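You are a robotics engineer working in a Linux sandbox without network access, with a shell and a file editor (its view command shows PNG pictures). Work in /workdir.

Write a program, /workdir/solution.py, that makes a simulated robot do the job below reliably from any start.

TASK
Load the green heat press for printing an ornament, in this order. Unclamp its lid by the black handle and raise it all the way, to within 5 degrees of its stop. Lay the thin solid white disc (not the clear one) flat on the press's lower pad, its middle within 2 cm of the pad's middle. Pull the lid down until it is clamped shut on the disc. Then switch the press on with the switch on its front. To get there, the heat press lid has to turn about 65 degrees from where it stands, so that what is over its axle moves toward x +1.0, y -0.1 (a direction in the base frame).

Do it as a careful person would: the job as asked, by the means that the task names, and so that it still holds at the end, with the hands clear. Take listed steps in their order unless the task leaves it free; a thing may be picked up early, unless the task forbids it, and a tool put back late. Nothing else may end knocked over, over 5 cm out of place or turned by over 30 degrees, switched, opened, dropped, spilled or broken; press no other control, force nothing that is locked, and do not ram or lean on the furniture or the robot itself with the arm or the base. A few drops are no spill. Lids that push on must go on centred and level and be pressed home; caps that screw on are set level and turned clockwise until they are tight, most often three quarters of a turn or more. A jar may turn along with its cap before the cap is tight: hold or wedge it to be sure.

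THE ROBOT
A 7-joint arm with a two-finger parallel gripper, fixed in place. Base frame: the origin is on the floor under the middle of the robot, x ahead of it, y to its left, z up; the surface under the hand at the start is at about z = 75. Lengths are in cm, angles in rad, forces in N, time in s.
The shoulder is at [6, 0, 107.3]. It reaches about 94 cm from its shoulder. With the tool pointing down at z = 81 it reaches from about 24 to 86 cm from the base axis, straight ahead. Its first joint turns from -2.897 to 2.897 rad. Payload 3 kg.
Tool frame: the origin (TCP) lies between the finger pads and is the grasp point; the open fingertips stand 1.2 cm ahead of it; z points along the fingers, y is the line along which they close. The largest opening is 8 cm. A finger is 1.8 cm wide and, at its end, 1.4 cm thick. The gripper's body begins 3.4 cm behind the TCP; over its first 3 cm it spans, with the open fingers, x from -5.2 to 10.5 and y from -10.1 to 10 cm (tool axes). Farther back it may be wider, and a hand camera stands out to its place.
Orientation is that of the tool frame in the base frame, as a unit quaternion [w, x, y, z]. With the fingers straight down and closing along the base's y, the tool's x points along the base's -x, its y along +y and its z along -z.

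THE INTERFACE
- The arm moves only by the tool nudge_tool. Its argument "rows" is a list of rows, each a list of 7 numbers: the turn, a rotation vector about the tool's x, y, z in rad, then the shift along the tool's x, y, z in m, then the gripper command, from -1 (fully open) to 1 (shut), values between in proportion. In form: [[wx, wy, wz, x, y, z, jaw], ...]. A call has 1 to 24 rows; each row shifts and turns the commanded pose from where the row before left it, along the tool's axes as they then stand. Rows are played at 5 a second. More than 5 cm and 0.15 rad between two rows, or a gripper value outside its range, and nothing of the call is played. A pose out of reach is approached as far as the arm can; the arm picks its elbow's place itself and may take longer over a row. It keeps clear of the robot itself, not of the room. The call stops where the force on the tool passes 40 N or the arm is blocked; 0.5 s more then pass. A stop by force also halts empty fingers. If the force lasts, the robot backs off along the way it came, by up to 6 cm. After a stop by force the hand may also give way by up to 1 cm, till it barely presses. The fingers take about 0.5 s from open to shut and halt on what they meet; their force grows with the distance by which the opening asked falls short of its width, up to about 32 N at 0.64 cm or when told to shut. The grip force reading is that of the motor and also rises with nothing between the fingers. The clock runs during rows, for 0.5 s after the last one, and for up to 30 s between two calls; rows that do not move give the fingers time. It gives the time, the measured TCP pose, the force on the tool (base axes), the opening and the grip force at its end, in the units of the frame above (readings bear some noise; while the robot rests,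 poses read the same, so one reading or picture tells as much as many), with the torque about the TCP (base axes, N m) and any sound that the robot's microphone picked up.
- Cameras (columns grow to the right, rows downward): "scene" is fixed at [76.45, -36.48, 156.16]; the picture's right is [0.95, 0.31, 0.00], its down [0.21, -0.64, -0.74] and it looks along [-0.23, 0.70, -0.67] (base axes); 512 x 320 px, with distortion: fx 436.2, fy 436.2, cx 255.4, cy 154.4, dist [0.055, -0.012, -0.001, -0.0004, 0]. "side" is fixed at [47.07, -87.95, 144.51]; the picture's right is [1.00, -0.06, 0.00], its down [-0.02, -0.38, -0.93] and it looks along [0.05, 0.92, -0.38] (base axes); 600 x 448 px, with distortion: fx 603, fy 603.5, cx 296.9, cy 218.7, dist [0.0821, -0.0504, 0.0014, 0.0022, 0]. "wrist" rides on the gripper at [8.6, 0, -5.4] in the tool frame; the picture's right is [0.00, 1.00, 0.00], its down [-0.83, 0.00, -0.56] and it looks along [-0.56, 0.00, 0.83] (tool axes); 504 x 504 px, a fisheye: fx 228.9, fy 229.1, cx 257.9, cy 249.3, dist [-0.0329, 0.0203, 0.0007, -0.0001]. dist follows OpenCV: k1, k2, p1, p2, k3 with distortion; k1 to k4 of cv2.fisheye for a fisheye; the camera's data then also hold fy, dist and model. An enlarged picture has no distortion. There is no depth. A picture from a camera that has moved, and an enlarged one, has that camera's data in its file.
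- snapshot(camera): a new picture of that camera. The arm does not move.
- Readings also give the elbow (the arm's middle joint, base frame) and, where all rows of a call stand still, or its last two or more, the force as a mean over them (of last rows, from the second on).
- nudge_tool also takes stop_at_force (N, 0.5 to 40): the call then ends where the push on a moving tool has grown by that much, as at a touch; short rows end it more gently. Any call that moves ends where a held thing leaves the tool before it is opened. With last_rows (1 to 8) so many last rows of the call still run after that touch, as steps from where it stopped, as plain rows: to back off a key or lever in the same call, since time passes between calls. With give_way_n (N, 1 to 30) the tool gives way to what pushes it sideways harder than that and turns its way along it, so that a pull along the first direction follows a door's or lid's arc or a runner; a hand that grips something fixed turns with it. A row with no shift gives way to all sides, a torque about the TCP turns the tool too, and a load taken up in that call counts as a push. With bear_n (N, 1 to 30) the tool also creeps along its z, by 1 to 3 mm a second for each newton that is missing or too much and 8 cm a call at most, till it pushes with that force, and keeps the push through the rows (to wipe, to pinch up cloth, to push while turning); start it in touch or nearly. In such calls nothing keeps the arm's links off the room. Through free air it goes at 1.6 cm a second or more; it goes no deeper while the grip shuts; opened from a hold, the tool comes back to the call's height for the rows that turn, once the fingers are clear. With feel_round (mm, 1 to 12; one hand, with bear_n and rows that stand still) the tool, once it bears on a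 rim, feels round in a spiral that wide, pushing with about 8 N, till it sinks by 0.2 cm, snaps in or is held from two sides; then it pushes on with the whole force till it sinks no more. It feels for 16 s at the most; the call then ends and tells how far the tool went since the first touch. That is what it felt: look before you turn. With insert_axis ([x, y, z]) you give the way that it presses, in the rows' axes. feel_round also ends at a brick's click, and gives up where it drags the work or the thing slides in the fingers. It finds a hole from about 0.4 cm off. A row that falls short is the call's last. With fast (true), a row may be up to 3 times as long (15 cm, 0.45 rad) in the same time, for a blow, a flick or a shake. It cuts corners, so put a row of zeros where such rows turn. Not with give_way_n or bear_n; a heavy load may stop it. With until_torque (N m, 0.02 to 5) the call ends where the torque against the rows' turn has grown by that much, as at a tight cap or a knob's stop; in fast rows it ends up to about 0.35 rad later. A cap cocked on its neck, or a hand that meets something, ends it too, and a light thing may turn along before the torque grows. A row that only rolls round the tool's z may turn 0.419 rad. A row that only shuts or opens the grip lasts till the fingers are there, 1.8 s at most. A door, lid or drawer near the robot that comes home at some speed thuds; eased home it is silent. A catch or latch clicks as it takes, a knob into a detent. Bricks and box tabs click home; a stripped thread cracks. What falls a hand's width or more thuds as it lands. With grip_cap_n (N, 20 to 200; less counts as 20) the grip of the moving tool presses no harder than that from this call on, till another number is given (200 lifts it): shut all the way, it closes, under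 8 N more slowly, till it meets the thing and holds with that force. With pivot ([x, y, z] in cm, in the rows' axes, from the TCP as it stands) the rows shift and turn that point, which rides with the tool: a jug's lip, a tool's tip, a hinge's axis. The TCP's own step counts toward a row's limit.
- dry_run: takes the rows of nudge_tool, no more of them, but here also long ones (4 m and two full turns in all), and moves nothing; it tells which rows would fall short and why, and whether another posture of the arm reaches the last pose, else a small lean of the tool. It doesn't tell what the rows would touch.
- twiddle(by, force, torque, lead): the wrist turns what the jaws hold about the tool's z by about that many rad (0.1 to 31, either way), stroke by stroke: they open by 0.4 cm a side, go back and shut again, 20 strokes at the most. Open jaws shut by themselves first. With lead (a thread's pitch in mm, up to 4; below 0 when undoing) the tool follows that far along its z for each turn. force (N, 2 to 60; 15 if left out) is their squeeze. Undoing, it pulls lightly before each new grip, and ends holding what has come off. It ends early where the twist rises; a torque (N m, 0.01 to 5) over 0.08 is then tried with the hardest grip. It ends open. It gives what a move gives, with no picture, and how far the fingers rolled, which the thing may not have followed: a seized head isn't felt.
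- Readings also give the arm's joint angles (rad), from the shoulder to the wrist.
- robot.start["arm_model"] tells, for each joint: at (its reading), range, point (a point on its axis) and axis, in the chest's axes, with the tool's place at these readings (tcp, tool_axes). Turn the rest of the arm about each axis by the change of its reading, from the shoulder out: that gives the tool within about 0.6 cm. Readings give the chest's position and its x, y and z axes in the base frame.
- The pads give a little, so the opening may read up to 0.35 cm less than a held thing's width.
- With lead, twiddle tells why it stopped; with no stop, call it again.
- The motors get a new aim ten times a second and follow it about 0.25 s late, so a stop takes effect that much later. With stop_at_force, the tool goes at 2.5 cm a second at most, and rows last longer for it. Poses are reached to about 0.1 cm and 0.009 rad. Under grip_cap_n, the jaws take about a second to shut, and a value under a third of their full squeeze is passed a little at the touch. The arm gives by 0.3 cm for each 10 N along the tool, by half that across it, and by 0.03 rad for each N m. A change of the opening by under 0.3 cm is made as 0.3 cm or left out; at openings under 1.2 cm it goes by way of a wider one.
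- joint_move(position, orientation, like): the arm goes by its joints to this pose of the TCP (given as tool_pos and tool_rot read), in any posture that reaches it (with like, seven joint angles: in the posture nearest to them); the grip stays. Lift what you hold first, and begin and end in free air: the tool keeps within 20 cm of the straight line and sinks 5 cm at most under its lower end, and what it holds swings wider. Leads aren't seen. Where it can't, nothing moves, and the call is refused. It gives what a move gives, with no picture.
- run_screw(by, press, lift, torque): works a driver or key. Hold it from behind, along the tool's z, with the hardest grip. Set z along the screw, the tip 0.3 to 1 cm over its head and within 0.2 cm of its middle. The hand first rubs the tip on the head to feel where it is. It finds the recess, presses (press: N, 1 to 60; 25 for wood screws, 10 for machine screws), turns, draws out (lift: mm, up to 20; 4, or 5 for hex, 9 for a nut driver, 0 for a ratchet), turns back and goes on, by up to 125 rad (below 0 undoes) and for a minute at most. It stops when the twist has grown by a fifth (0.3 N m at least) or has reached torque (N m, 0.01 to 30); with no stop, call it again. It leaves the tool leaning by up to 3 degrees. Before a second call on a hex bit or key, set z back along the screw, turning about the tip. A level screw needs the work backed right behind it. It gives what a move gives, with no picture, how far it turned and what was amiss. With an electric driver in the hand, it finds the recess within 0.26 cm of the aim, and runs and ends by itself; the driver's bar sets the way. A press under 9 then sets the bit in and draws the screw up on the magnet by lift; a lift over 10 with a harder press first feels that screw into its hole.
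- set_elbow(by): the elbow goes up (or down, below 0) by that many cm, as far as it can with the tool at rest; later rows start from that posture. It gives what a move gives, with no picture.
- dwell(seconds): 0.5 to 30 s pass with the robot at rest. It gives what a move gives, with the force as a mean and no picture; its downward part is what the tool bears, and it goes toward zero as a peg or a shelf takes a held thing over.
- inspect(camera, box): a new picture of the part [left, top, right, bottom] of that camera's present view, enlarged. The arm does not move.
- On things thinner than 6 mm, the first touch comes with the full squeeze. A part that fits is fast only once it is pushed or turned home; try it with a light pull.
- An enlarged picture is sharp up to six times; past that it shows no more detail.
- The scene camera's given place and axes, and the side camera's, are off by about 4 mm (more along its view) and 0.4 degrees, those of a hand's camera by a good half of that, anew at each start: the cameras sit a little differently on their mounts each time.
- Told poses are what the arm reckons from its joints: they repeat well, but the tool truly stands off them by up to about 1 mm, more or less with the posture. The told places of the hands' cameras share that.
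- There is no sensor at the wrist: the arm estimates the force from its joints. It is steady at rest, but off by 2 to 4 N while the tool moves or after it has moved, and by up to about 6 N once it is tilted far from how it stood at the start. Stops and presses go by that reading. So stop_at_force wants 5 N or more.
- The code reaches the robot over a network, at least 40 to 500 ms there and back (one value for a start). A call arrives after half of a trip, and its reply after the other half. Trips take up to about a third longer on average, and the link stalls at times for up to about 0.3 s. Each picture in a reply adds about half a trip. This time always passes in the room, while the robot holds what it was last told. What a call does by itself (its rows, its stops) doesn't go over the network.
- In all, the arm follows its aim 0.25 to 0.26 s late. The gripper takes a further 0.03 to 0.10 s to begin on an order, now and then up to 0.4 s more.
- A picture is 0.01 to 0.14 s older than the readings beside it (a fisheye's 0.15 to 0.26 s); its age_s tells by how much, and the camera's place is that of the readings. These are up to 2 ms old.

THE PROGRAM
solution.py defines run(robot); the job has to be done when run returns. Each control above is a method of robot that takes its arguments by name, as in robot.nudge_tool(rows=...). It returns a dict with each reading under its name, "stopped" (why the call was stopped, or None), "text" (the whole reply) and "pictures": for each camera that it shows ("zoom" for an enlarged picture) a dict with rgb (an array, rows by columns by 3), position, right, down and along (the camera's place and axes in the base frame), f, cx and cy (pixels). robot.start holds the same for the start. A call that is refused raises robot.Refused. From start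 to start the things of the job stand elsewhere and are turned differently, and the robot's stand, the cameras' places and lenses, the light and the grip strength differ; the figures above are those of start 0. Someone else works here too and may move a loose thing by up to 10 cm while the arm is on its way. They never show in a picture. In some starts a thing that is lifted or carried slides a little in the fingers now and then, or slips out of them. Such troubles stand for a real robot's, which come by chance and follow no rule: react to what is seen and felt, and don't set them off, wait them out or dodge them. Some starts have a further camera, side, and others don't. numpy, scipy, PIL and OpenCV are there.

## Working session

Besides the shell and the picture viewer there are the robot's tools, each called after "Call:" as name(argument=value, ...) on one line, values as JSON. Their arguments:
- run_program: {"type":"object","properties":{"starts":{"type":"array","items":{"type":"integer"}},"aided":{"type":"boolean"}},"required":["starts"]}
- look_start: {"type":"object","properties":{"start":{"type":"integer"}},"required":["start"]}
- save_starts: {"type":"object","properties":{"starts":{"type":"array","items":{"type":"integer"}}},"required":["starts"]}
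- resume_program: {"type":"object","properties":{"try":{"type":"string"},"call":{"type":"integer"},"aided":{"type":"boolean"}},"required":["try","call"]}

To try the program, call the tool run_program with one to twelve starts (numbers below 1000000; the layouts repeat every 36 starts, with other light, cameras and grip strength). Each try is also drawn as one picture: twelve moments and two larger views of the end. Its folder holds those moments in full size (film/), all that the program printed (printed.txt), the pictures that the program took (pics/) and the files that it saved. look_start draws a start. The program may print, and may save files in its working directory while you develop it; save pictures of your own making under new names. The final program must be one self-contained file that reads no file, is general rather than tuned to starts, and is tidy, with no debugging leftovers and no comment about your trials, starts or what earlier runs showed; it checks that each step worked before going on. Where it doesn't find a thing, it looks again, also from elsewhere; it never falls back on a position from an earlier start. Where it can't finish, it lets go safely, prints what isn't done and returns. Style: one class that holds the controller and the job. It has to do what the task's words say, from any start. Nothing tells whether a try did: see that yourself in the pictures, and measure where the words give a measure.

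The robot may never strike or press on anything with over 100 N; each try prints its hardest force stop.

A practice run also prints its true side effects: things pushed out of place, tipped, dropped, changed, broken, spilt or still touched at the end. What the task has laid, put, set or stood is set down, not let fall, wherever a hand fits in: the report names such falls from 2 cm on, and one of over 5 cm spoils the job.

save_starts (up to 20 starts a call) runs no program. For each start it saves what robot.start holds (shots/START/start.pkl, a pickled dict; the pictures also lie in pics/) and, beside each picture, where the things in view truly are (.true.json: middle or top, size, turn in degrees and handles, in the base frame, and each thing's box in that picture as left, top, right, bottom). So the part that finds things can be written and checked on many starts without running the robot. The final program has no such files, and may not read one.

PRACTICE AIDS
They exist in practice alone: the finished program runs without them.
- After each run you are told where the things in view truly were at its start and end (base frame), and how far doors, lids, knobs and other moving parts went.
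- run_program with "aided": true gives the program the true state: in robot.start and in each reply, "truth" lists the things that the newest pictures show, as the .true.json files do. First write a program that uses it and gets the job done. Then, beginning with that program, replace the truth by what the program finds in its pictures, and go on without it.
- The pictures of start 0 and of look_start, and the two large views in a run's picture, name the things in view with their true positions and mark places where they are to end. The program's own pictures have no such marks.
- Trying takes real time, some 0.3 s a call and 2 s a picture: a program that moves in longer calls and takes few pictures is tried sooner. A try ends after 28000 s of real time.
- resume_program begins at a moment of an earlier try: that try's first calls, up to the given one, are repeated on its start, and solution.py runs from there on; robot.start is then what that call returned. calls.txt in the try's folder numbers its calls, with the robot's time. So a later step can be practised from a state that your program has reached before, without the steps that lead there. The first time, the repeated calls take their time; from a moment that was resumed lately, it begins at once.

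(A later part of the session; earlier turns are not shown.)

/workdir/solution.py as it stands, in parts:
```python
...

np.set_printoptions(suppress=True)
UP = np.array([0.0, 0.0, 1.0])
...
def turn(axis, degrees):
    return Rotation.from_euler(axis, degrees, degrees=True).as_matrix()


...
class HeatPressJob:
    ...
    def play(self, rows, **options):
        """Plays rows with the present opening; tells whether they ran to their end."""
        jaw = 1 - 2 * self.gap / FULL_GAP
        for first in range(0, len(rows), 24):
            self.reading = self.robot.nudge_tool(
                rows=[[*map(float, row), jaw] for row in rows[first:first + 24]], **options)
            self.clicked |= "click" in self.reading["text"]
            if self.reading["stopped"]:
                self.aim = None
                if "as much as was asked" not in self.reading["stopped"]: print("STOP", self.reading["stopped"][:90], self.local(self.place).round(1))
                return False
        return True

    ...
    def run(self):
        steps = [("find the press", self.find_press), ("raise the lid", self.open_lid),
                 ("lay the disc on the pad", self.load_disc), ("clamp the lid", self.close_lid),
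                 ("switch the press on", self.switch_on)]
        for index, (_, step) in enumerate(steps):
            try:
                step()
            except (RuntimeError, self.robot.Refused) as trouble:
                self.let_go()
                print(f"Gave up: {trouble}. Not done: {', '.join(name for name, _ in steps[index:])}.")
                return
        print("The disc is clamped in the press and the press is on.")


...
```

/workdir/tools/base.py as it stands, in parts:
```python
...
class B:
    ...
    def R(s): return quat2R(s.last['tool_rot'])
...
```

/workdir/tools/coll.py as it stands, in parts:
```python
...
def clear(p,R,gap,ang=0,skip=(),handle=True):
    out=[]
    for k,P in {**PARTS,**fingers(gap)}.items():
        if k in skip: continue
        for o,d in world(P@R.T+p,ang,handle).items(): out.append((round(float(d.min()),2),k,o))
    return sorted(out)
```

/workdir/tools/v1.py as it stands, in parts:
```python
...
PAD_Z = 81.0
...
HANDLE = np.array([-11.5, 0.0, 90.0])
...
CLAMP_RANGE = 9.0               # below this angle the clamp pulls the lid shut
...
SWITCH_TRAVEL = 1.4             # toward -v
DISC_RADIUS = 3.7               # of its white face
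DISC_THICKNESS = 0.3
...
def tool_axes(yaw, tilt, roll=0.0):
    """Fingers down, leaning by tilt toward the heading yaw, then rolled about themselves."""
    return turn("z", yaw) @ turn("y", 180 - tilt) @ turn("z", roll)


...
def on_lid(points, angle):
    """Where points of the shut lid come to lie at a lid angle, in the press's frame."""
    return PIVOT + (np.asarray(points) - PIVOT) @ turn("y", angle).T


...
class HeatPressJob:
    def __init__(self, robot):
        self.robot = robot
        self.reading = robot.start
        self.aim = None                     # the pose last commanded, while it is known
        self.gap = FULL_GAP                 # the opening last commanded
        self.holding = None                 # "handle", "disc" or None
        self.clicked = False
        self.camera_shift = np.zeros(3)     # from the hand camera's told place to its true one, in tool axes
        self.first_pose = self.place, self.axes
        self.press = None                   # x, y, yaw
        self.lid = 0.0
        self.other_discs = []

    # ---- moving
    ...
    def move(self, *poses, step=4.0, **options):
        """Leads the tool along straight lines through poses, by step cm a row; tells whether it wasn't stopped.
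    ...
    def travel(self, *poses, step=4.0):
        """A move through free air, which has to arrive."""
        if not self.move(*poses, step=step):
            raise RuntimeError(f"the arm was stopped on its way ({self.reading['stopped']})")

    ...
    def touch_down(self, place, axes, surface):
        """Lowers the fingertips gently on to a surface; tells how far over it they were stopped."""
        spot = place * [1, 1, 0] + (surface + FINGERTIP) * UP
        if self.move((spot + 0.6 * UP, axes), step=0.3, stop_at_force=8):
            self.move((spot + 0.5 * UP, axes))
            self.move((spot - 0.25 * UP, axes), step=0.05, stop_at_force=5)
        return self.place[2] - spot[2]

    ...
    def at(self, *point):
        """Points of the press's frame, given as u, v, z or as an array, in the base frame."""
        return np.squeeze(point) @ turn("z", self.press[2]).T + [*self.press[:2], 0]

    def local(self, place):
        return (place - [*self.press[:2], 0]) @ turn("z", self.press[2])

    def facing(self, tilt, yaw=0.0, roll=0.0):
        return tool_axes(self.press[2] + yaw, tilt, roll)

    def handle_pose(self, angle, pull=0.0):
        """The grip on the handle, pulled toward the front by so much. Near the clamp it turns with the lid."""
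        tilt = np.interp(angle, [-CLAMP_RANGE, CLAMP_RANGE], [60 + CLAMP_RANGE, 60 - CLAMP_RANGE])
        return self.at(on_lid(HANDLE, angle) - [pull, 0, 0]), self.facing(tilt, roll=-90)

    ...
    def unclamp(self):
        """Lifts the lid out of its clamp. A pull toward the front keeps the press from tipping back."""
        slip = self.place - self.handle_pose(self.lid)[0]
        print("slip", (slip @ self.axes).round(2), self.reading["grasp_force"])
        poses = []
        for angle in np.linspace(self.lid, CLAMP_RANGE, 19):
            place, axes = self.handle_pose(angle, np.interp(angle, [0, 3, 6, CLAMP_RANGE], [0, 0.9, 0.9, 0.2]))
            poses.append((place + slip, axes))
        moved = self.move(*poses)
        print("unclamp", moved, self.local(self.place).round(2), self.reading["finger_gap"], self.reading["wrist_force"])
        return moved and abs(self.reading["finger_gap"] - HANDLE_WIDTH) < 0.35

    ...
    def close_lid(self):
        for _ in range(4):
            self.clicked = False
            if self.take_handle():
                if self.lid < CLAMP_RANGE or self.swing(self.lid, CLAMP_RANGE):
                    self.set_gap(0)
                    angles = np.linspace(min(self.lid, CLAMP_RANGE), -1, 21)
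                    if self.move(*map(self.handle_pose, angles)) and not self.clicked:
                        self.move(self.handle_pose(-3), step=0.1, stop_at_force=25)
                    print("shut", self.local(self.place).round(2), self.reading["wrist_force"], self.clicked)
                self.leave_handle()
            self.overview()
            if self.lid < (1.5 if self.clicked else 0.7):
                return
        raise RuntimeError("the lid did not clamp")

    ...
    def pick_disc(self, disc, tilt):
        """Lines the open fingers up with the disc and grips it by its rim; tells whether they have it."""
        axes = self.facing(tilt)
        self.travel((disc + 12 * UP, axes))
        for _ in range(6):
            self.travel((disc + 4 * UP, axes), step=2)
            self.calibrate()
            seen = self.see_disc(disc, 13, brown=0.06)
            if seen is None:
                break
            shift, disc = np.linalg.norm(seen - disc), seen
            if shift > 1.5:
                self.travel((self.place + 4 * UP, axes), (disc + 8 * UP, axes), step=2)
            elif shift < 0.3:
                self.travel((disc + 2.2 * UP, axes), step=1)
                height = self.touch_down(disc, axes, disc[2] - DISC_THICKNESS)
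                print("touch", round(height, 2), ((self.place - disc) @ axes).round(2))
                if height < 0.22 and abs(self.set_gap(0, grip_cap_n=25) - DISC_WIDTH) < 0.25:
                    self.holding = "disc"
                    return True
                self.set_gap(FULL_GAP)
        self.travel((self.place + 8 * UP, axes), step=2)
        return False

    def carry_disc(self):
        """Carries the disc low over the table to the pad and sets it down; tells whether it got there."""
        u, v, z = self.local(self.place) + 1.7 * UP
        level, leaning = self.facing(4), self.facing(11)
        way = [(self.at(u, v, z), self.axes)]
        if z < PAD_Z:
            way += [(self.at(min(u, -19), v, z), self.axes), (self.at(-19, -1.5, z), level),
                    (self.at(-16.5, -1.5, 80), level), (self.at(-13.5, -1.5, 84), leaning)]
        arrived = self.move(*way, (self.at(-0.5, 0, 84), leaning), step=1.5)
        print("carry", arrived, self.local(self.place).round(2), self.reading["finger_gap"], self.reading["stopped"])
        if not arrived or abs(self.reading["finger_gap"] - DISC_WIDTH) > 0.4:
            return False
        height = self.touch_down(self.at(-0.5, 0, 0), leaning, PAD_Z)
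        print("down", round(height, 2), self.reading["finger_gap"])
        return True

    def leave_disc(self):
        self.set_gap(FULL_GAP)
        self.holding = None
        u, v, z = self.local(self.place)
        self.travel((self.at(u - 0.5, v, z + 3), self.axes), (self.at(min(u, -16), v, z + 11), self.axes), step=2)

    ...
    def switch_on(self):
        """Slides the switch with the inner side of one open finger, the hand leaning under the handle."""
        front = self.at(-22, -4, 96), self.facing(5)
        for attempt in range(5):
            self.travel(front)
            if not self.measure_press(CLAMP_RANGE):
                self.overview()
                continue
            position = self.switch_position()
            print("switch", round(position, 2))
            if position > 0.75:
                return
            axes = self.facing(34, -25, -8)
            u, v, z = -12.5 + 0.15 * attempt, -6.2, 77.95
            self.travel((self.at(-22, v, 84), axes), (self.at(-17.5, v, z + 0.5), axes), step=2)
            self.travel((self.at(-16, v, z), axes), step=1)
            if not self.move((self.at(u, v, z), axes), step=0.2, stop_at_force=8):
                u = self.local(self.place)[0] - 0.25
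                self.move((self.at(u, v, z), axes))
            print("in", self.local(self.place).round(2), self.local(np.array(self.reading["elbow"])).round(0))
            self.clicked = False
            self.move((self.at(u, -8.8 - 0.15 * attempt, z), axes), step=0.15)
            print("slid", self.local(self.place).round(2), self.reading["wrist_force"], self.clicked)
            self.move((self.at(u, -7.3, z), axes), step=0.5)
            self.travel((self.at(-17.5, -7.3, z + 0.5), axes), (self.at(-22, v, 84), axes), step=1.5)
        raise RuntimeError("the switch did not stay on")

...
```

```bash
cd /workdir && cp tools/v1.py tools/v2.py && python - <<'EOF'
import re
s=open('tools/v2.py').read()
def rep(a,b):
    global s
    assert s.count(a)==1,(a,s.count(a))
    s=s.replace(a,b)
rep("tilt = np.interp(angle, [-CLAMP_RANGE, CLAMP_RANGE], [60 + CLAMP_RANGE, 60 - CLAMP_RANGE])\n        return self.at(on_lid(HANDLE, angle) - [pull, 0, 0]), self.facing(tilt, roll=-90)",
    "return self.at(on_lid(HANDLE, angle) - [pull, 0, 0]), self.facing(max(74 - angle, 52), roll=-90)")
rep("[0, 0.9, 0.9, 0.2]","[0, 0.5, 0.5, 0.2]")
rep("if self.move(*map(self.handle_pose, angles)) and not self.clicked:","if self.move(*(self.handle_pose(angle, 0.15) for angle in angles)) and not self.clicked:")
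rep("if height < 0.22 and","if height < 0.3 and")
rep("""            u, v, z = -12.5 + 0.15 * attempt, -6.2, 77.95
            self.travel((self.at(-22, v, 84), axes), (self.at(-17.5, v, z + 0.5), axes), step=2)
            self.travel((self.at(-16, v, z), axes), step=1)
            if not self.move((self.at(u, v, z), axes), step=0.2, stop_at_force=8):
                u = self.local(self.place)[0] - 0.25
                self.move((self.at(u, v, z), axes))
""","""            v, z = -6.2, 77.95
            self.travel((self.at(-22, v, 84), axes), (self.at(-17.5, v, z + 0.5), axes), step=2)
            self.travel((self.at(-16, v, z), axes), step=1)
            if self.move((self.at(-13, v, z), axes), step=0.3, stop_at_force=8):
                self.move((self.at(-11.4, v, z), axes), step=0.07, stop_at_force=6)
            print("touch", self.local(self.place).round(2), self.reading["stopped"])
            u = self.local(self.place)[0] - 0.2
            self.move((self.at(u, v, z), axes))
""")
rep("""(self.at(-19, -1.5, z), level),
                    (self.at(-16.5, -1.5, 80), level), (self.at(-13.5, -1.5, 84), leaning)]
        arrived = self.move(*way, (self.at(-0.5, 0, 84), leaning), step=1.5)""","""(self.at(-19, -2.5, z), level),
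                    (self.at(-16.5, -2.5, 80), level), (self.at(-13.5, -2, 84), leaning)]
        arrived = self.move(*way, (self.at(*DISC_PLACE, 84), leaning), step=1.5)""")
rep("self.touch_down(self.at(-0.5, 0, 0), leaning, PAD_Z)","self.touch_down(self.at(*DISC_PLACE, 0), leaning, PAD_Z)")
rep("(self.at(min(u, -16), v, z + 11), self.axes)","(self.at(min(u, -16), min(v, -2.5), z + 11), self.axes)")
rep("DISC_RADIUS = 3.7 ","DISC_PLACE = (-0.4, -0.5)       # a little off the pad's middle, to keep the hand off the lid and a wall\nDISC_RADIUS = 3.7 ")
rep("        self.other_discs = []\n","")
open('tools/v2.py','w').write(s)
EOF
cp tools/v2.py solution.py
export PYTHONPATH=$PYTHONPATH:tools
python - <<'EOF'
import numpy as np, solution as S
from coll import *
for a in (0,3,9,15,22,30,45,55,65):
    p=S.on_lid(S.HANDLE,a); R=S.tool_axes(0,max(74-a,52),-90)
    print(a,p.round(1),clear(p,R,2.8,a,handle=False)[:3], clear(p-3*R[:,2],R,6,a)[:2])
for u,v in ((-.5,0),(-.4,-.5),(-.5,-.5)):
    print(clear(np.array([u,v,82.25]),S.tool_axes(0,11,0),8,65)[:5])
EOF
cat tools/summ.py
```

```text
0 [-11.5   0.   90. ] [(3.14, 'tipL', 'lid'), (3.57, 'tipR', 'bail'), (3.65, 'box', 'bail')] [(2.25, 'tipL', 'handle'), (2.25, 'tipR', 'handle')]
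3 [-11.2   0.   91.4] [(3.14, 'tipL', 'lid'), (3.57, 'tipR', 'bail'), (3.65, 'box', 'bail')] [(2.25, 'tipL', 'handle'), (2.25, 'tipR', 'handle')]
9 [-10.4   0.   94.2] [(3.14, 'tipL', 'lid'), (3.57, 'tipR', 'bail'), (3.65, 'box', 'bail')] [(2.25, 'tipL', 'handle'), (2.25, 'tipR', 'handle')]
15 [-9.3  0.  96.9] [(3.14, 'tipL', 'lid'), (3.57, 'tipR', 'bail'), (3.65, 'box', 'bail')] [(2.25, 'tipL', 'handle'), (2.25, 'tipR', 'handle')]
22 [-7.6  0.  99.9] [(3.14, 'tipL', 'lid'), (3.57, 'tipR', 'bail'), (3.65, 'box', 'bail')] [(2.25, 'tipL', 'handle'), (2.25, 'tipR', 'handle')]
30 [ -5.3   0.  103.1] [(2.81, 'tipL', 'lid'), (3.63, 'tipR', 'bail'), (3.65, 'box', 'bail')] [(2.25, 'tipL', 'handle'), (2.25, 'tipR', 'handle')]
45 [  0.1   0.  108. ] [(2.43, 'tipL', 'lid'), (3.63, 'tipL', 'bail'), (3.65, 'box', 'bail')] [(2.25, 'tipL', 'handle'), (2.25, 'tipR', 'handle')]
55 [  4.3   0.  110.4] [(2.41, 'tipL', 'lid'), (3.47, 'up', 'lid'), (3.57, 'tipL', 'bail')] [(2.25, 'tipL', 'handle'), (2.25, 'tipR', 'handle')]
65 [  8.9   0.  112. ] [(2.57, 'tipL', 'lid'), (2.72, 'up', 'lid'), (2.75, 'body', 'lid')] [(2.25, 'tipL', 'handle'), (2.25, 'tipR', 'handle')]
[(-0.1, 'tipL', 'pad'), (-0.1, 'tipR', 'pad'), (1.8, 'tipL', 'base'), (1.8, 'tipR', 'base'), (2.52, 'up', 'pad')]
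[(-0.1, 'tipL', 'pad'), (-0.1, 'tipR', 'pad'), (1.8, 'tipL', 'base'), (1.8, 'tipR', 'base'), (2.52, 'up', 'pad')]
[(-0.1, 'tipL', 'pad'), (-0.1, 'tipR', 'pad'), (1.8, 'tipL', 'base'), (1.8, 'tipR', 'base'), (2.52, 'up', 'pad')]
import pickle,json,glob,os,numpy as np
for n in sorted(int(d) for d in os.listdir('shots')):
    s=pickle.load(open(f'shots/{n}/start.pkl','rb'))
    T={}
    for f in glob.glob(f'shots/{n}/pics/*.true.json'):
        for t in json.load(open(f))['things']: T[t['name']]=t
    l=T.get('heat press lid',{}); 
    print(n,list(s['pictures']),s['tool_pos'],s['chest position'],'lid',l.get('centre'),l.get('axis'),l.get('pivot'),l.get('shut_open'),'sw',T.get('heat press switch',{}).get('centre'),T.get('heat press switch',{}).get('axis'),'disc',T.get('white print blank',{}).get('centre'),T.get('white print blank',{}).get('size'),'eng',T.get('laser engraver',{}).get('centre'),[k for k in T if k not in('heat press lid','heat press switch','white print blank','laser engraver','start key','engraver switch')])
```

Call:
run_program(starts=[108,111,116,120,123,124])

```text
start 108: the program ran to its end; ended at 139 s after 75 calls; force stops 0; side effects: none; picture: runs/016_start108/film.png
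truly, at the start (base frame, cm): heat press lid middle [77.0, 32.4, 84.0], turned to -0.0 degrees (shut 0.0, open 65.0); white print blank middle [48.7, 16.5, 75.1], turned 111.0 degrees; heat press switch middle [66.5, 28.7, 77.1], slid to 0.0 (shut 0.0, open 1.4)
truly, at the end (base frame, cm): heat press lid middle [77.0, 32.3, 84.1], turned to 0.1 degrees (shut 0.0, open 65.0); white print blank middle [76.0, 32.0, 81.1], turned 111.0 degrees; heat press switch middle [66.4, 27.2, 77.1], slid to 1.4 (shut 0.0, open 1.4); heat press middle [82.4, 32.0, 81.2], turned -93.0 degrees; start key middle [83.0, -1.0, 98.7], slid to -0.0 (shut 0.0, open 0.2); engraver switch middle [78.3, -6.3, 95.0], slid to 0.0 (shut 0.0, open 1.4)
truly, parts that move: heat press lid turns from 0 (shut) to 65 (open) degrees: -0 at the start, -0 to 65 on the way, 0.1 at the end; heat press switch slides from 0 (shut) to 14 (open) mm: 0 at the start, 0 to 14 on the way, 14 at the end; engraver switch slides from 0 (shut) to 14 (open) mm: 0 at the start, 0 to 0 on the way, 0 at the end; start key slides from 0 (shut) to 2 (open) mm: -0 at the start, -0 to -0 on the way, -0 at the end; engraver drawer slides from 0 (shut) to 155 (open) mm: 0 at the start, 0 to 0 on the way, 0 at the end
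calib [-0.08 -0.11  0.1 ] 0.79
find [76.36 32.61 -3.84] 0.72
press [76.26 32.42 -3.62] 0.79 lid 0.1 0.78
slip [ 0.06  0.   -0.02] 24.3
unclamp True [-10.64  -0.24  94.44] 2.37 [3.3, 0.0, -4.7]
top [  9.4    0.   112.07] [-3.8, -0.9, -0.8]
press [76.36 32.48 -3.28] 0.81 lid 65.4 0.43
disc [-26.69 -17.35  75.3 ] r 3.73 e 0.95 b 0.11
calib [-0.1  -0.14  0.12] 0.86
disc [-26.69 -17.51  75.3 ] r 3.71 e 0.90 b 0.20
touch 0.12 [-0.19  0.05 -1.06]
carry True [-0.46 -0.41 83.87] 7.47 None
down 0.23 7.47
press [76.34 32.42 -3.39] 0.82 lid 65.1 0.43
disc [-0.25 -0.3  81.3 ] r 3.76 e 0.99 b 0.35
shut [-11.52   0.12  90.16] [-0.6, -3.7, 10.8] True
press [76.17 32.36 -3.28] 0.82 lid 0.1 0.6
press [76.26 32.31 -3.51] 0.74 lid 0.2 0.77
switch -0.0
touch [-11.94  -6.23  77.99] stopped in row 19: the force on the tool changed by as much as was asked; the commanded pose now lies on the row's line, as far along as the tool got
in [-12.09  -6.26  77.98] [-59.  -7. 118.]
slid [-12.2   -8.4   78.02] [3.9, 8.0, -0.4] True
press [76.06 32.38 -3.39] 0.75 lid 0.2 0.77
switch 1.02
The disc is clamped in the press and the press is on.

start 111: the program ran to its end; ended at 153 s after 76 calls; force stops 0; side effects: none; picture: runs/016_start111/film.png
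truly, at the start (base frame, cm): heat press lid middle [73.6, 37.0, 84.0], turned to -0.0 degrees (shut 0.0, open 65.0); white print blank middle [49.6, 25.1, 75.1], turned -101.0 degrees; heat press switch middle [63.4, 32.7, 77.1], slid to 0.0 (shut 0.0, open 1.4)
truly, at the end (base frame, cm): heat press lid middle [73.6, 36.9, 84.1], turned to 0.1 degrees (shut 0.0, open 65.0); white print blank middle [73.0, 36.4, 81.1], turned -101.0 degrees; heat press switch middle [63.3, 31.2, 77.1], slid to 1.4 (shut 0.0, open 1.4); heat press middle [79.0, 36.9, 81.2], turned -90.0 degrees; start key middle [78.0, 9.0, 98.7], slid to -0.0 (shut 0.0, open 0.2); engraver switch middle [73.4, 3.7, 95.0], slid to 0.0 (shut 0.0, open 1.4); laser engraver middle [84.0, 9.0, 86.8], turned -90.0 degrees; clear acrylic blank middle [64.5, -1.5, 75.1], turned -90.0 degrees; engraver drawer middle [81.5, 9.0, 78.1], slid to 0.0 (shut 0.0, open 15.5)
truly, parts that move: heat press lid turns from 0 (shut) to 65 (open) degrees: -0 at the start, -0 to 65 on the way, 0.1 at the end; heat press switch slides from 0 (shut) to 14 (open) mm: 0 at the start, 0 to 14 on the way, 14 at the end; engraver switch slides from 0 (shut) to 14 (open) mm: 0 at the start, 0 to 0 on the way, 0 at the end; start key slides from 0 (shut) to 2 (open) mm: -0 at the start, -0 to -0 on the way, -0 at the end; engraver drawer slides from 0 (shut) to 155 (open) mm: 0 at the start, 0 to 0 on the way, 0 at the end; turntable switch slides from 0 (shut) to 14 (open) mm: 0 at the start, 0 to 0 on the way, 0 at the end; turntable plate turns from 0 (shut) to 360 (open) degrees: 0 at the start, 0 to 0 on the way, 0 at the end
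calib [ 0.09  0.13 -0.24] 0.72
find [73.15 37.11 -0.07] 0.7
press [73.13 37.11  0.15] 0.84 lid 0.2 0.74
slip [-0.06  0.1  -0.11] 23.7
unclamp True [-10.81  -0.1   94.53] 2.38 [2.3, 1.4, -4.3]
top [  9.11   0.06 112.06] [-4.2, 4.1, -1.7]
press [73.21 36.96  0.26] 0.83 lid 65.6 0.38
disc [-5.67  3.78 81.3 ] r 3.81 e 0.17 b -0.14
disc [-23.46 -11.76  75.3 ] r 3.75 e 0.95 b 0.15
calib [ 0.06  0.11 -0.19] 0.84
disc [-23.62 -11.73  75.3 ] r 3.70 e 0.89 b 0.19
touch 0.08 [-0.02 -0.05 -1.03]
carry True [-0.38 -0.52 83.97] 7.34 None
down 0.15 7.34
press [73.19 36.9   0.15] 0.85 lid 65.4 0.37
disc [ 0.2  -0.44 81.3 ] r 3.77 e 0.99 b 0.33
shut [-11.48   0.03  90.07] [-3.9, -0.1, 8.8] True
press [73.19 36.88  0.15] 0.86 lid 0.3 0.54
press [73.11 36.94  0.15] 0.82 lid 0.2 0.72
switch -0.01
touch [-12.09  -6.25  78.03] stopped in row 16: the force on the tool changed by as much as was asked; the commanded pose now lies on the row's line, as far along as the tool got
in [-12.36  -6.26  77.9 ] [-36. -45. 110.]
slid [-12.4   -8.43  77.94] [4.8, 16.6, -3.6] True
press [73.08 36.86  0.15] 0.82 lid 0.2 0.72
switch 1.0
The disc is clamped in the press and the press is on.

start 116: the program ran to its end; ended at 188 s after 95 calls; force stops 0; side effects: none; picture: runs/016_start116/film.png
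truly, at the start (base frame, cm): heat press lid middle [66.1, 39.9, 84.0], turned to -0.0 degrees (shut 0.0, open 65.0); white print blank middle [48.1, -5.8, 75.1], turned 54.0 degrees; heat press switch middle [55.6, 36.4, 77.1], slid to 0.0 (shut 0.0, open 1.4); engraver switch middle [68.4, 3.7, 95.0], slid to 0.0 (shut 0.0, open 1.4); start key middle [73.0, 9.0, 98.7], slid to -0.0 (shut 0.0, open 0.2); laser engraver middle [79.0, 9.0, 86.8], turned -90.0 degrees; clear acrylic blank middle [59.5, -1.5, 75.1], turned -90.0 degrees; turntable switch middle [57.8, -14.3, 76.7], slid to 0.0 (shut 0.0, open 1.4)
truly, at the end (base frame, cm): heat press lid middle [66.1, 39.9, 84.1], turned to 0.1 degrees (shut 0.0, open 65.0); white print blank middle [65.3, 39.4, 81.1], turned 53.0 degrees; heat press switch middle [55.5, 34.9, 77.1], slid to 1.4 (shut 0.0, open 1.4); heat press middle [71.5, 39.5, 81.2], turned -94.0 degrees; start key middle [73.0, 9.0, 98.7], slid to -0.0 (shut 0.0, open 0.2); engraver switch middle [68.4, 3.7, 95.0], slid to 0.0 (shut 0.0, open 1.4)
truly, parts that move: heat press lid turns from 0 (shut) to 65 (open) degrees: -0 at the start, -0 to 65 on the way, 0.1 at the end; heat press switch slides from 0 (shut) to 14 (open) mm: 0 at the start, 0 to 14 on the way, 14 at the end; engraver switch slides from 0 (shut) to 14 (open) mm: 0 at the start, 0 to 0 on the way, 0 at the end; start key slides from 0 (shut) to 2 (open) mm: -0 at the start, -0 to -0 on the way, -0 at the end; turntable switch slides from 0 (shut) to 14 (open) mm: 0 at the start, 0 to 0 on the way, 0 at the end; engraver drawer slides from 0 (shut) to 155 (open) mm: 0 at the start, 0 to 0 on the way, 0 at the end; turntable plate turns from 0 (shut) to 360 (open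) degrees: 0 at the start, 0 to 0 on the way, 0 at the end; kitchen scale tare button slides from 0 (shut) to 2 (open) mm: -0 at the start, -0 to -0 on the way, -0 at the end
calib [0.16 0.02 0.06] 0.76
find [65.42 40.04 -4.7 ] 0.69
press [65.36 40.   -4.47] 0.79 lid 0.1 0.76
slip [-0.02 -0.   -0.04] 30.3
unclamp True [-10.52  -0.08  94.64] 2.38 [7.3, 0.3, -2.6]
top [  9.3    0.04 112.1 ] [-2.5, 1.7, 1.3]
press [65.36 40.   -4.36] 0.82 lid 65.0 0.42
disc [-13.95 -46.67  75.3 ] r 3.71 e 0.98 b 0.23
calib [0.15 0.02 0.06] 0.78
disc [-13.9 -46.8  75.3] r 3.69 e 0.90 b 0.21
touch 0.0 [-0.19  0.02 -0.94]
STOP stopped in row 16: the held thing left the tool; the commanded pose is now the measured on [-16.2  -2.3  80.4]
carry False [-16.24  -2.29  80.45] 5.05 stopped in row 16: the held thing left the tool; the commanded pose is now the measured one
press [65.25 39.96 -4.47] 0.84 lid 64.7 0.43
disc [-5.41  4.76 81.3 ] r 4.08 e 0.16 b -0.12
disc [-18.57  -2.3   75.3 ] r 3.73 e 0.97 b 0.16
calib [0.19 0.01 0.05] 0.69
disc [-18.77  -2.32  75.3 ] r 3.67 e 0.90 b 0.24
touch -0.05 [-0.1  -0.01 -0.9 ]
carry True [-0.41 -0.44 83.94] 7.36 None
down 0.01 7.36
press [65.23 39.98 -4.36] 0.83 lid 64.7 0.43
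disc [-0.19 -0.49 81.3 ] r 3.75 e 0.99 b 0.34
shut [-11.6   -0.02  90.  ] [-3.0, -3.4, 6.7] True
press [65.19 40.02 -4.36] 0.82 lid 0.2 0.57
press [65.18 39.98 -4.36] 0.78 lid 0.1 0.75
switch -0.01
touch [-11.73  -6.24  78.02] stopped in row 23: the force on the tool changed by as much as was asked; the commanded pose now lies on the row's line, as far along as the tool got
in [-11.86  -6.19  77.88] [-48. -19. 126.]
slid [-12.    -8.49  77.95] [0.2, 10.0, 1.1] True
press [65.36 39.83 -4.59] 0.77 lid 0.1 0.75
switch 1.0
The disc is clamped in the press and the press is on.

start 120: the program ran to its end; ended at 164 s after 77 calls; force stops 0; side effects: none; picture: runs/016_start120/film.png
truly, at the start (base frame, cm): heat press lid middle [74.9, 38.2, 84.0], turned to -0.0 degrees (shut 0.0, open 65.0); white print blank middle [52.7, -10.5, 75.1], turned 131.0 degrees; heat press switch middle [64.5, 34.4, 77.1], slid to 0.0 (shut 0.0, open 1.4); engraver switch middle [73.4, -1.3, 95.0], slid to 0.0 (shut 0.0, open 1.4); start key middle [78.0, 4.0, 98.7], slid to -0.0 (shut 0.0, open 0.2)
truly, at the end (base frame, cm): heat press lid middle [74.9, 38.2, 84.1], turned to 0.1 degrees (shut 0.0, open 65.0); white print blank middle [74.1, 37.6, 81.1], turned 130.0 degrees; heat press switch middle [64.4, 32.9, 77.1], slid to 1.4 (shut 0.0, open 1.4); heat press middle [80.3, 37.9, 81.2], turned -92.0 degrees; start key middle [78.0, 4.0, 98.7], slid to -0.0 (shut 0.0, open 0.2); engraver switch middle [73.4, -1.3, 95.0], slid to 0.0 (shut 0.0, open 1.4)
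truly, parts that move: heat press lid turns from 0 (shut) to 65 (open) degrees: -0 at the start, -0 to 65 on the way, 0.1 at the end; heat press switch slides from 0 (shut) to 14 (open) mm: 0 at the start, 0 to 14 on the way, 14 at the end; engraver switch slides from 0 (shut) to 14 (open) mm: 0 at the start, 0 to 0 on the way, 0 at the end; start key slides from 0 (shut) to 2 (open) mm: -0 at the start, -0 to -0 on the way, -0 at the end; engraver drawer slides from 0 (shut) to 155 (open) mm: 0 at the start, 0 to 0 on the way, 0 at the end; turntable switch slides from 0 (shut) to 14 (open) mm: 0 at the start, 0 to 0 on the way, 0 at the end; turntable plate turns from 0 (shut) to 360 (open) degrees: 0 at the start, 0 to 0 on the way, 0 at the end; kitchen scale tare button slides from 0 (shut) to 2 (open) mm: -0 at the start, -0 to -0 on the way, -0 at the end
calib [-0.3  -0.14  0.39] 0.77
find [74.11 38.17 -2.63] 0.71
press [74.32 38.32 -2.52] 0.83 lid 0.1 0.79
slip [-0.03  0.11 -0.05] 35.7
unclamp True [-10.43  -0.11  94.75] 2.38 [7.2, 2.1, -6.8]
top [  9.18   0.11 111.99] [-0.9, 1.8, -3.1]
press [74.21 38.08 -2.3 ] 0.83 lid 65.0 0.43
disc [-5.26  3.37 81.3 ] r 4.21 e 0.17 b -0.10
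disc [-19.51 -49.4   75.3 ] r 3.75 e 0.98 b 0.26
calib [-0.33 -0.14  0.39] 0.76
disc [-19.59 -49.42  75.3 ] r 3.70 e 0.89 b 0.19
touch 0.01 [-0.06  0.05 -0.96]
carry True [-0.23 -0.74 83.94] 7.45 None
down 0.1 7.45
press [74.22 38.1  -2.41] 0.81 lid 65.0 0.43
disc [-0.13 -0.52 81.3 ] r 3.76 e 0.99 b 0.36
shut [-11.49   0.01  90.07] [-1.4, 0.9, 9.7] True
press [74.22 38.08 -2.41] 0.82 lid 0.2 0.57
press [74.15 38.16 -2.3 ] 0.78 lid 0.2 0.77
switch -0.01
touch [-11.89  -6.21  78.13] stopped in row 20: the force on the tool changed by as much as was asked; the commanded pose now lies on the row's line, as far along as the tool got
in [-12.02  -6.23  77.87] [-34. -46. 109.]
slid [-12.16  -8.33  77.92] [8.0, 14.5, -3.2] True
press [74.17 38.16 -2.3 ] 0.78 lid 0.1 0.78
switch 0.99
The disc is clamped in the press and the press is on.

start 123: the program ran to its end; ended at 150 s after 82 calls; force stops 0; side effects: none; picture: runs/016_start123/film.png
truly, at the start (base frame, cm): heat press lid middle [73.8, 39.0, 84.0], turned to -0.0 degrees (shut 0.0, open 65.0); white print blank middle [54.8, -9.3, 75.1], turned 54.0 degrees; heat press switch middle [63.4, 35.2, 77.1], slid to 0.0 (shut 0.0, open 1.4); start key middle [78.0, 4.0, 98.7], slid to -0.0 (shut 0.0, open 0.2); engraver switch middle [73.3, -1.3, 95.0], slid to 0.0 (shut 0.0, open 1.4)
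truly, at the end (base frame, cm): heat press lid middle [73.8, 38.9, 84.1], turned to 0.1 degrees (shut 0.0, open 65.0); white print blank middle [72.7, 38.3, 81.1], turned 51.0 degrees; heat press switch middle [63.3, 33.6, 77.1], slid to 1.4 (shut 0.0, open 1.4); heat press middle [79.2, 38.7, 81.2], turned -92.0 degrees; start key middle [78.0, 4.0, 98.7], slid to -0.0 (shut 0.0, open 0.2); engraver switch middle [73.3, -1.3, 95.0], slid to 0.0 (shut 0.0, open 1.4)
truly, parts that move: heat press lid turns from 0 (shut) to 65 (open) degrees: -0 at the start, -0 to 65 on the way, 0.1 at the end; heat press switch slides from 0 (shut) to 14 (open) mm: 0 at the start, 0 to 14 on the way, 14 at the end; start key slides from 0 (shut) to 2 (open) mm: -0 at the start, -0 to -0 on the way, -0 at the end; engraver switch slides from 0 (shut) to 14 (open) mm: 0 at the start, 0 to 0 on the way, 0 at the end; engraver drawer slides from 0 (shut) to 155 (open) mm: 0 at the start, 0 to 0 on the way, 0 at the end; turntable switch slides from 0 (shut) to 14 (open) mm: 0 at the start, 0 to 0 on the way, 0 at the end; turntable plate turns from 0 (shut) to 360 (open) degrees: 0 at the start, 0 to 0 on the way, 0 at the end; kitchen scale tare button slides from 0 (shut) to 2 (open) mm: -0 at the start, -0 to -0 on the way, -0 at the end
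calib [ 0.15 -0.19 -0.55] 0.72
find [72.88 38.86 -2.74] 0.7
press [73.19 38.99 -2.97] 0.82 lid 0.1 0.75
slip [-0.04  0.12 -0.15] 30.3
unclamp True [-10.72  -0.17  94.39] 2.38 [7.0, -2.9, -9.1]
top [  9.16   0.01 111.99] [-1.8, -0.4, -5.0]
press [72.86 38.9  -2.41] 0.84 lid 64.6 0.42
disc [-5.4   3.48 81.3 ] r 4.06 e 0.18 b -0.15
disc [-16.28 -48.85  75.3 ] r 3.73 e 0.98 b 0.25
calib [ 0.16 -0.2  -0.5 ] 0.75
disc [-16.64 -57.22  75.3 ] r 3.70 e 0.93 b 0.26
calib [ 0.14 -0.18 -0.49] 0.78
disc [-16.66 -57.28  75.3 ] r 3.69 e 0.89 b 0.18
touch 0.01 [-0.09 -0.04 -0.96]
carry True [-0.36 -0.56 83.96] 7.4 None
down 0.08 7.38
press [72.86 38.88 -2.41] 0.84 lid 64.5 0.4
disc [-0.37 -0.56 81.3 ] r 3.75 e 0.99 b 0.35
shut [-11.55  -0.05  90.09] [2.6, -4.2, 5.3] True
press [72.86 38.9  -2.29] 0.85 lid 0.2 0.56
press [72.87 38.88 -2.41] 0.8 lid 0.1 0.73
switch -0.01
touch [-11.78  -6.2   78.03] stopped in row 20: the force on the tool changed by as much as was asked; the commanded pose now lies on the row's line, as far along as the tool got
in [-11.95  -6.22  77.89] [-59. -12. 118.]
slid [-12.05  -8.32  77.89] [3.6, 9.9, -4.1] True
press [72.87 38.9  -2.41] 0.8 lid 0.1 0.73
switch 0.98
The disc is clamped in the press and the press is on.

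start 124: the program ran to its end; ended at 145 s after 75 calls; force stops 0; side effects: none; picture: runs/016_start124/film.png
truly, at the start (base frame, cm): heat press lid middle [82.6, -23.3, 84.0], turned to -0.0 degrees (shut 0.0, open 65.0); white print blank middle [36.8, -30.4, 75.1], turned -111.0 degrees; heat press switch middle [72.9, -17.8, 77.1], slid to 0.0 (shut 0.0, open 1.4); engraver switch middle [58.0, -52.8, 95.0], slid to 0.0 (shut 0.0, open 1.4)
truly, at the end (base frame, cm): heat press lid middle [82.4, -23.3, 84.1], turned to 0.1 degrees (shut 0.0, open 65.0); white print blank middle [81.4, -23.0, 81.1], turned -111.0 degrees; heat press switch middle [71.6, -18.7, 77.1], slid to 1.4 (shut 0.0, open 1.4); heat press middle [85.7, -27.6, 81.2], turned -142.0 degrees; start key middle [65.1, -52.3, 98.7], slid to -0.0 (shut 0.0, open 0.2)
truly, parts that move: heat press lid turns from 0 (shut) to 65 (open) degrees: -0 at the start, -0 to 65 on the way, 0.1 at the end; heat press switch slides from 0 (shut) to 14 (open) mm: 0 at the start, 0 to 14 on the way, 14 at the end; engraver switch slides from 0 (shut) to 14 (open) mm: 0 at the start, 0 to 0 on the way, 0 at the end; start key slides from 0 (shut) to 2 (open) mm: -0 at the start, -0 to -0 on the way, -0 at the end; engraver drawer slides from 0 (shut) to 155 (open) mm: 0 at the start, 0 to 0 on the way, 0 at the end; turntable switch slides from 0 (shut) to 14 (open) mm: 0 at the start, 0 to 0 on the way, 0 at the end; turntable plate turns from 0 (shut) to 360 (open) degrees: 0 at the start, 0 to 0 on the way, 0 at the end
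calib [ 0.19  0.04 -0.25] 0.79
find [ 82.12 -23.06 -53.08] 0.66
press [ 82.29 -22.93 -53.08] 0.84 lid 0.1 0.71
slip [ 0.07  0.12 -0.1 ] 44.3
unclamp True [-10.58  -0.25  94.77] 2.38 [-1.2, -4.7, -8.9]
top [  9.05   0.03 112.  ] [-4.0, 0.7, -2.5]
press [ 81.9  -22.97 -52.63] 0.85 lid 65.0 0.4
disc [-21.62 -40.48  75.3 ] r 3.73 e 0.98 b 0.18
calib [ 0.14  0.05 -0.25] 0.87
disc [-21.52 -40.38  75.3 ] r 3.70 e 0.90 b 0.20
touch 0.1 [-0.11  0.01 -1.05]
carry True [-0.37 -0.31 83.71] 7.37 None
down 0.18 7.37
press [ 81.9  -23.02 -52.75] 0.83 lid 64.9 0.4
disc [-0.17 -0.52 81.3 ] r 3.76 e 0.99 b 0.36
shut [-11.6   -0.01  90.13] [-2.3, 0.1, 5.3] True
press [ 81.94 -23.02 -52.75] 0.83 lid 0.3 0.53
press [ 81.92 -22.99 -52.52] 0.82 lid 0.2 0.7
switch -0.01
touch [-12.02  -6.25  78.  ] stopped in row 18: the force on the tool changed by as much as was asked; the commanded pose now lies on the row's line, as far along as the tool got
in [-12.17  -6.21  77.91] [-56. -17. 120.]
slid [-12.26  -8.3   77.93] [10.1, 4.2, -3.1] True
press [ 81.9  -22.97 -52.52] 0.81 lid 0.2 0.69
switch 1.01
The disc is clamped in the press and the press is on.
```

View /workdir/runs/016_start116/film.png

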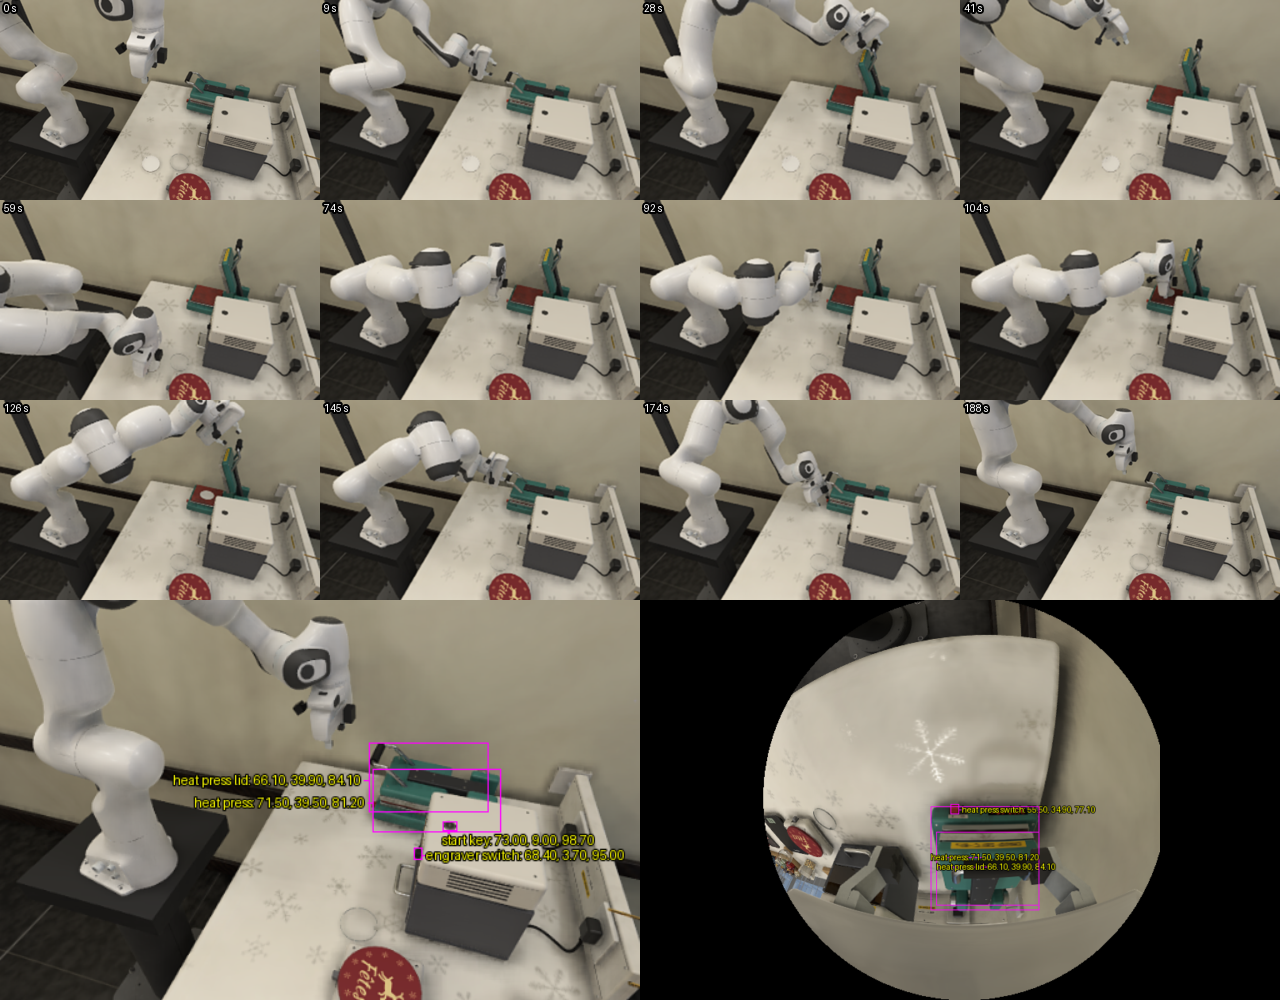

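```bash
cd /workdir && sed -n 28,60p runs/016_start116/calls.txt | cut -c1-260; ls runs/016_start116 runs/016_start116/pics | head -80; grep -n "STOP\|carry" runs/012_start9/printed.txt
```

```text
28 52.9 s nudge_tool
29 53.1 s inspect
30 53.5 s inspect
31 53.9 s inspect
32 55.5 s nudge_tool
33 57.3 s nudge_tool
34 58.6 s nudge_tool
35 61.6 s nudge_tool
36 63.2 s nudge_tool
37 68.7 s nudge_tool
38 72.4 s nudge_tool
39 73.8 s nudge_tool
40 76.3 s nudge_tool
41 78.6 s nudge_tool
42 78.8 s inspect
43 79.3 s inspect
44 79.6 s inspect
45 81.9 s nudge_tool
46 82.2 s inspect
47 82.7 s inspect
48 85.8 s nudge_tool
49 87.9 s nudge_tool
50 88.2 s inspect
51 88.5 s inspect
52 88.9 s inspect
53 90.6 s nudge_tool
54 92.3 s nudge_tool
55 93.7 s nudge_tool
56 97.8 s nudge_tool
57 99.1 s nudge_tool
58 104.2 s nudge_tool
59 106.2 s nudge_tool
60 107.5 s nudge_tool
runs/016_start116:
calls.txt
film
film.png
pics
printed.txt
solution.py

runs/016_start116/pics:
000_scene.json
000_scene.png
000_side.json
000_side.png
000_wrist.json
000_wrist.png
001_scene.json
001_scene.png
002_wrist.json
002_wrist.png
003_side.json
003_side.png
005_zoom.json
005_zoom.png
006_zoom.json
006_zoom.png
009_zoom.json
009_zoom.png
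028_zoom.json
028_zoom.png
029_zoom.json
029_zoom.png
032_zoom.json
032_zoom.png
033_zoom.json
033_zoom.png
037_zoom.json
037_zoom.png
038_zoom.json
038_zoom.png
039_zoom.json
039_zoom.png
053_zoom.json
053_zoom.png
055_zoom.json
055_zoom.png
056_zoom.json
056_zoom.png
058_zoom.json
058_zoom.png
059_zoom.json
059_zoom.png
063_zoom.json
063_zoom.png
064_zoom.json
064_zoom.png
065_zoom.json
065_zoom.png
083_zoom.json
083_zoom.png
084_zoom.json
084_zoom.png
085_zoom.json
085_zoom.png
103_zoom.json
103_zoom.png
105_zoom.json
105_zoom.png
106_zoom.json
106_zoom.png
119_zoom.json
119_zoom.png
120_zoom.json
120_zoom.png
16:carry False [-16.78  -1.52  79.76] 5.15 stopped in row 12: the held thing left the tool; the commanded pose is now the measured one
23:carry True [-0.45  0.   83.99] 7.36 None
```

```bash
cd /workdir && python - <<'EOF'
import re
s=open('tools/v2.py').read()
out=[]
for l in s.split('\n'):
    t=l.strip()
    if t.startswith('np.set_printoptions'): continue
    if t.startswith('if "as much as was asked"'): continue
    if t.startswith('print("') and not t.startswith('print("The disc'): continue
    out.append(l)
s='\n'.join(out)
s=s.replace("        height = self.touch_down(self.at(*DISC_PLACE, 0), leaning, PAD_Z)\n","        self.touch_down(self.at(*DISC_PLACE, 0), leaning, PAD_Z)\n")
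open('tools/v3.py','w').write(s)
EOF
grep -n "print(" tools/v3.py
cat > tools/shim.py <<'EOF'


# ======== test shim
import sys, functools
np.set_printoptions(suppress=True, linewidth=200)
_LOG = open("log.txt", "w")
def log(*a):
    print(*a, file=_LOG, flush=True)
_fit, _fit_disc = fit, fit_disc
def fit(pic, outlines, *a):
    r = _fit(pic, outlines, *a)
    if outlines[0][0] != "light": log("   fit", outlines[0][0], len(outlines), r[0].round(2), round(float(r[1]), 2))
    return r
def fit_disc(pic, guess):
    r = _fit_disc(pic, guess)
    log("   disc", JOB.local(r[0]).round(2), "r %.2f e %.2f b %.2f" % tuple(r[1:]))
    return r
class Proxy:
    def __init__(s, robot):
        s.r = robot; s.start = robot.start; s.Refused = robot.Refused; s.n = 0
    def __getattr__(s, name):
        f = getattr(s.r, name)
        def g(**k):
            out = f(**k); s.n += 1
            if name not in ("inspect", "snapshot", "dry_run") and JOB.press is not None:
                fr = sys._getframe(1); names = []
                while fr and len(names) < 5:
                    if fr.f_code.co_name not in ("play", "move", "travel", "g"): names.append(fr.f_code.co_name)
                    fr = fr.f_back
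                F = np.array(out["wrist_force"]) @ turn("z", JOB.press[2])
                txt = out["text"]
                log("%3d %5.1f %-24s" % (s.n, out["time"], "<".join(names[:2])), JOB.local(np.array(out["tool_pos"])).round(2), "F", F.round(0), "gap", out["finger_gap"],
                    "elb", JOB.local(np.array(out["elbow"])).round(0), ("STOP " + out["stopped"][:80]) if out["stopped"] else "",
                    " ".join(w for w in ("click", "thud", "short", "crack") if w in txt))
            return out
        return g
def make(robot, cls=None):
    global JOB
    JOB = (cls or HeatPressJob)(Proxy(robot))
    return JOB
def run(robot):
    make(robot).run()
EOF
cat > mk.sh <<'EOF'
#!/bin/bash
# mk.sh [test.py] : solution.py = tools/main.py + shim (+ test)
(sed '/^def run(robot)/,$d' tools/main.py; cat tools/shim.py; [ -n "$1" ] && cat "$1") > solution.py
python -m py_compile solution.py
EOF
chmod +x mk.sh; cp tools/v3.py tools/main.py; ./mk.sh
```

```text
588:                print(f"Gave up: {trouble}. Not done: {', '.join(name for name, _ in steps[index:])}.")
590:        print("The disc is clamped in the press and the press is on.")
```

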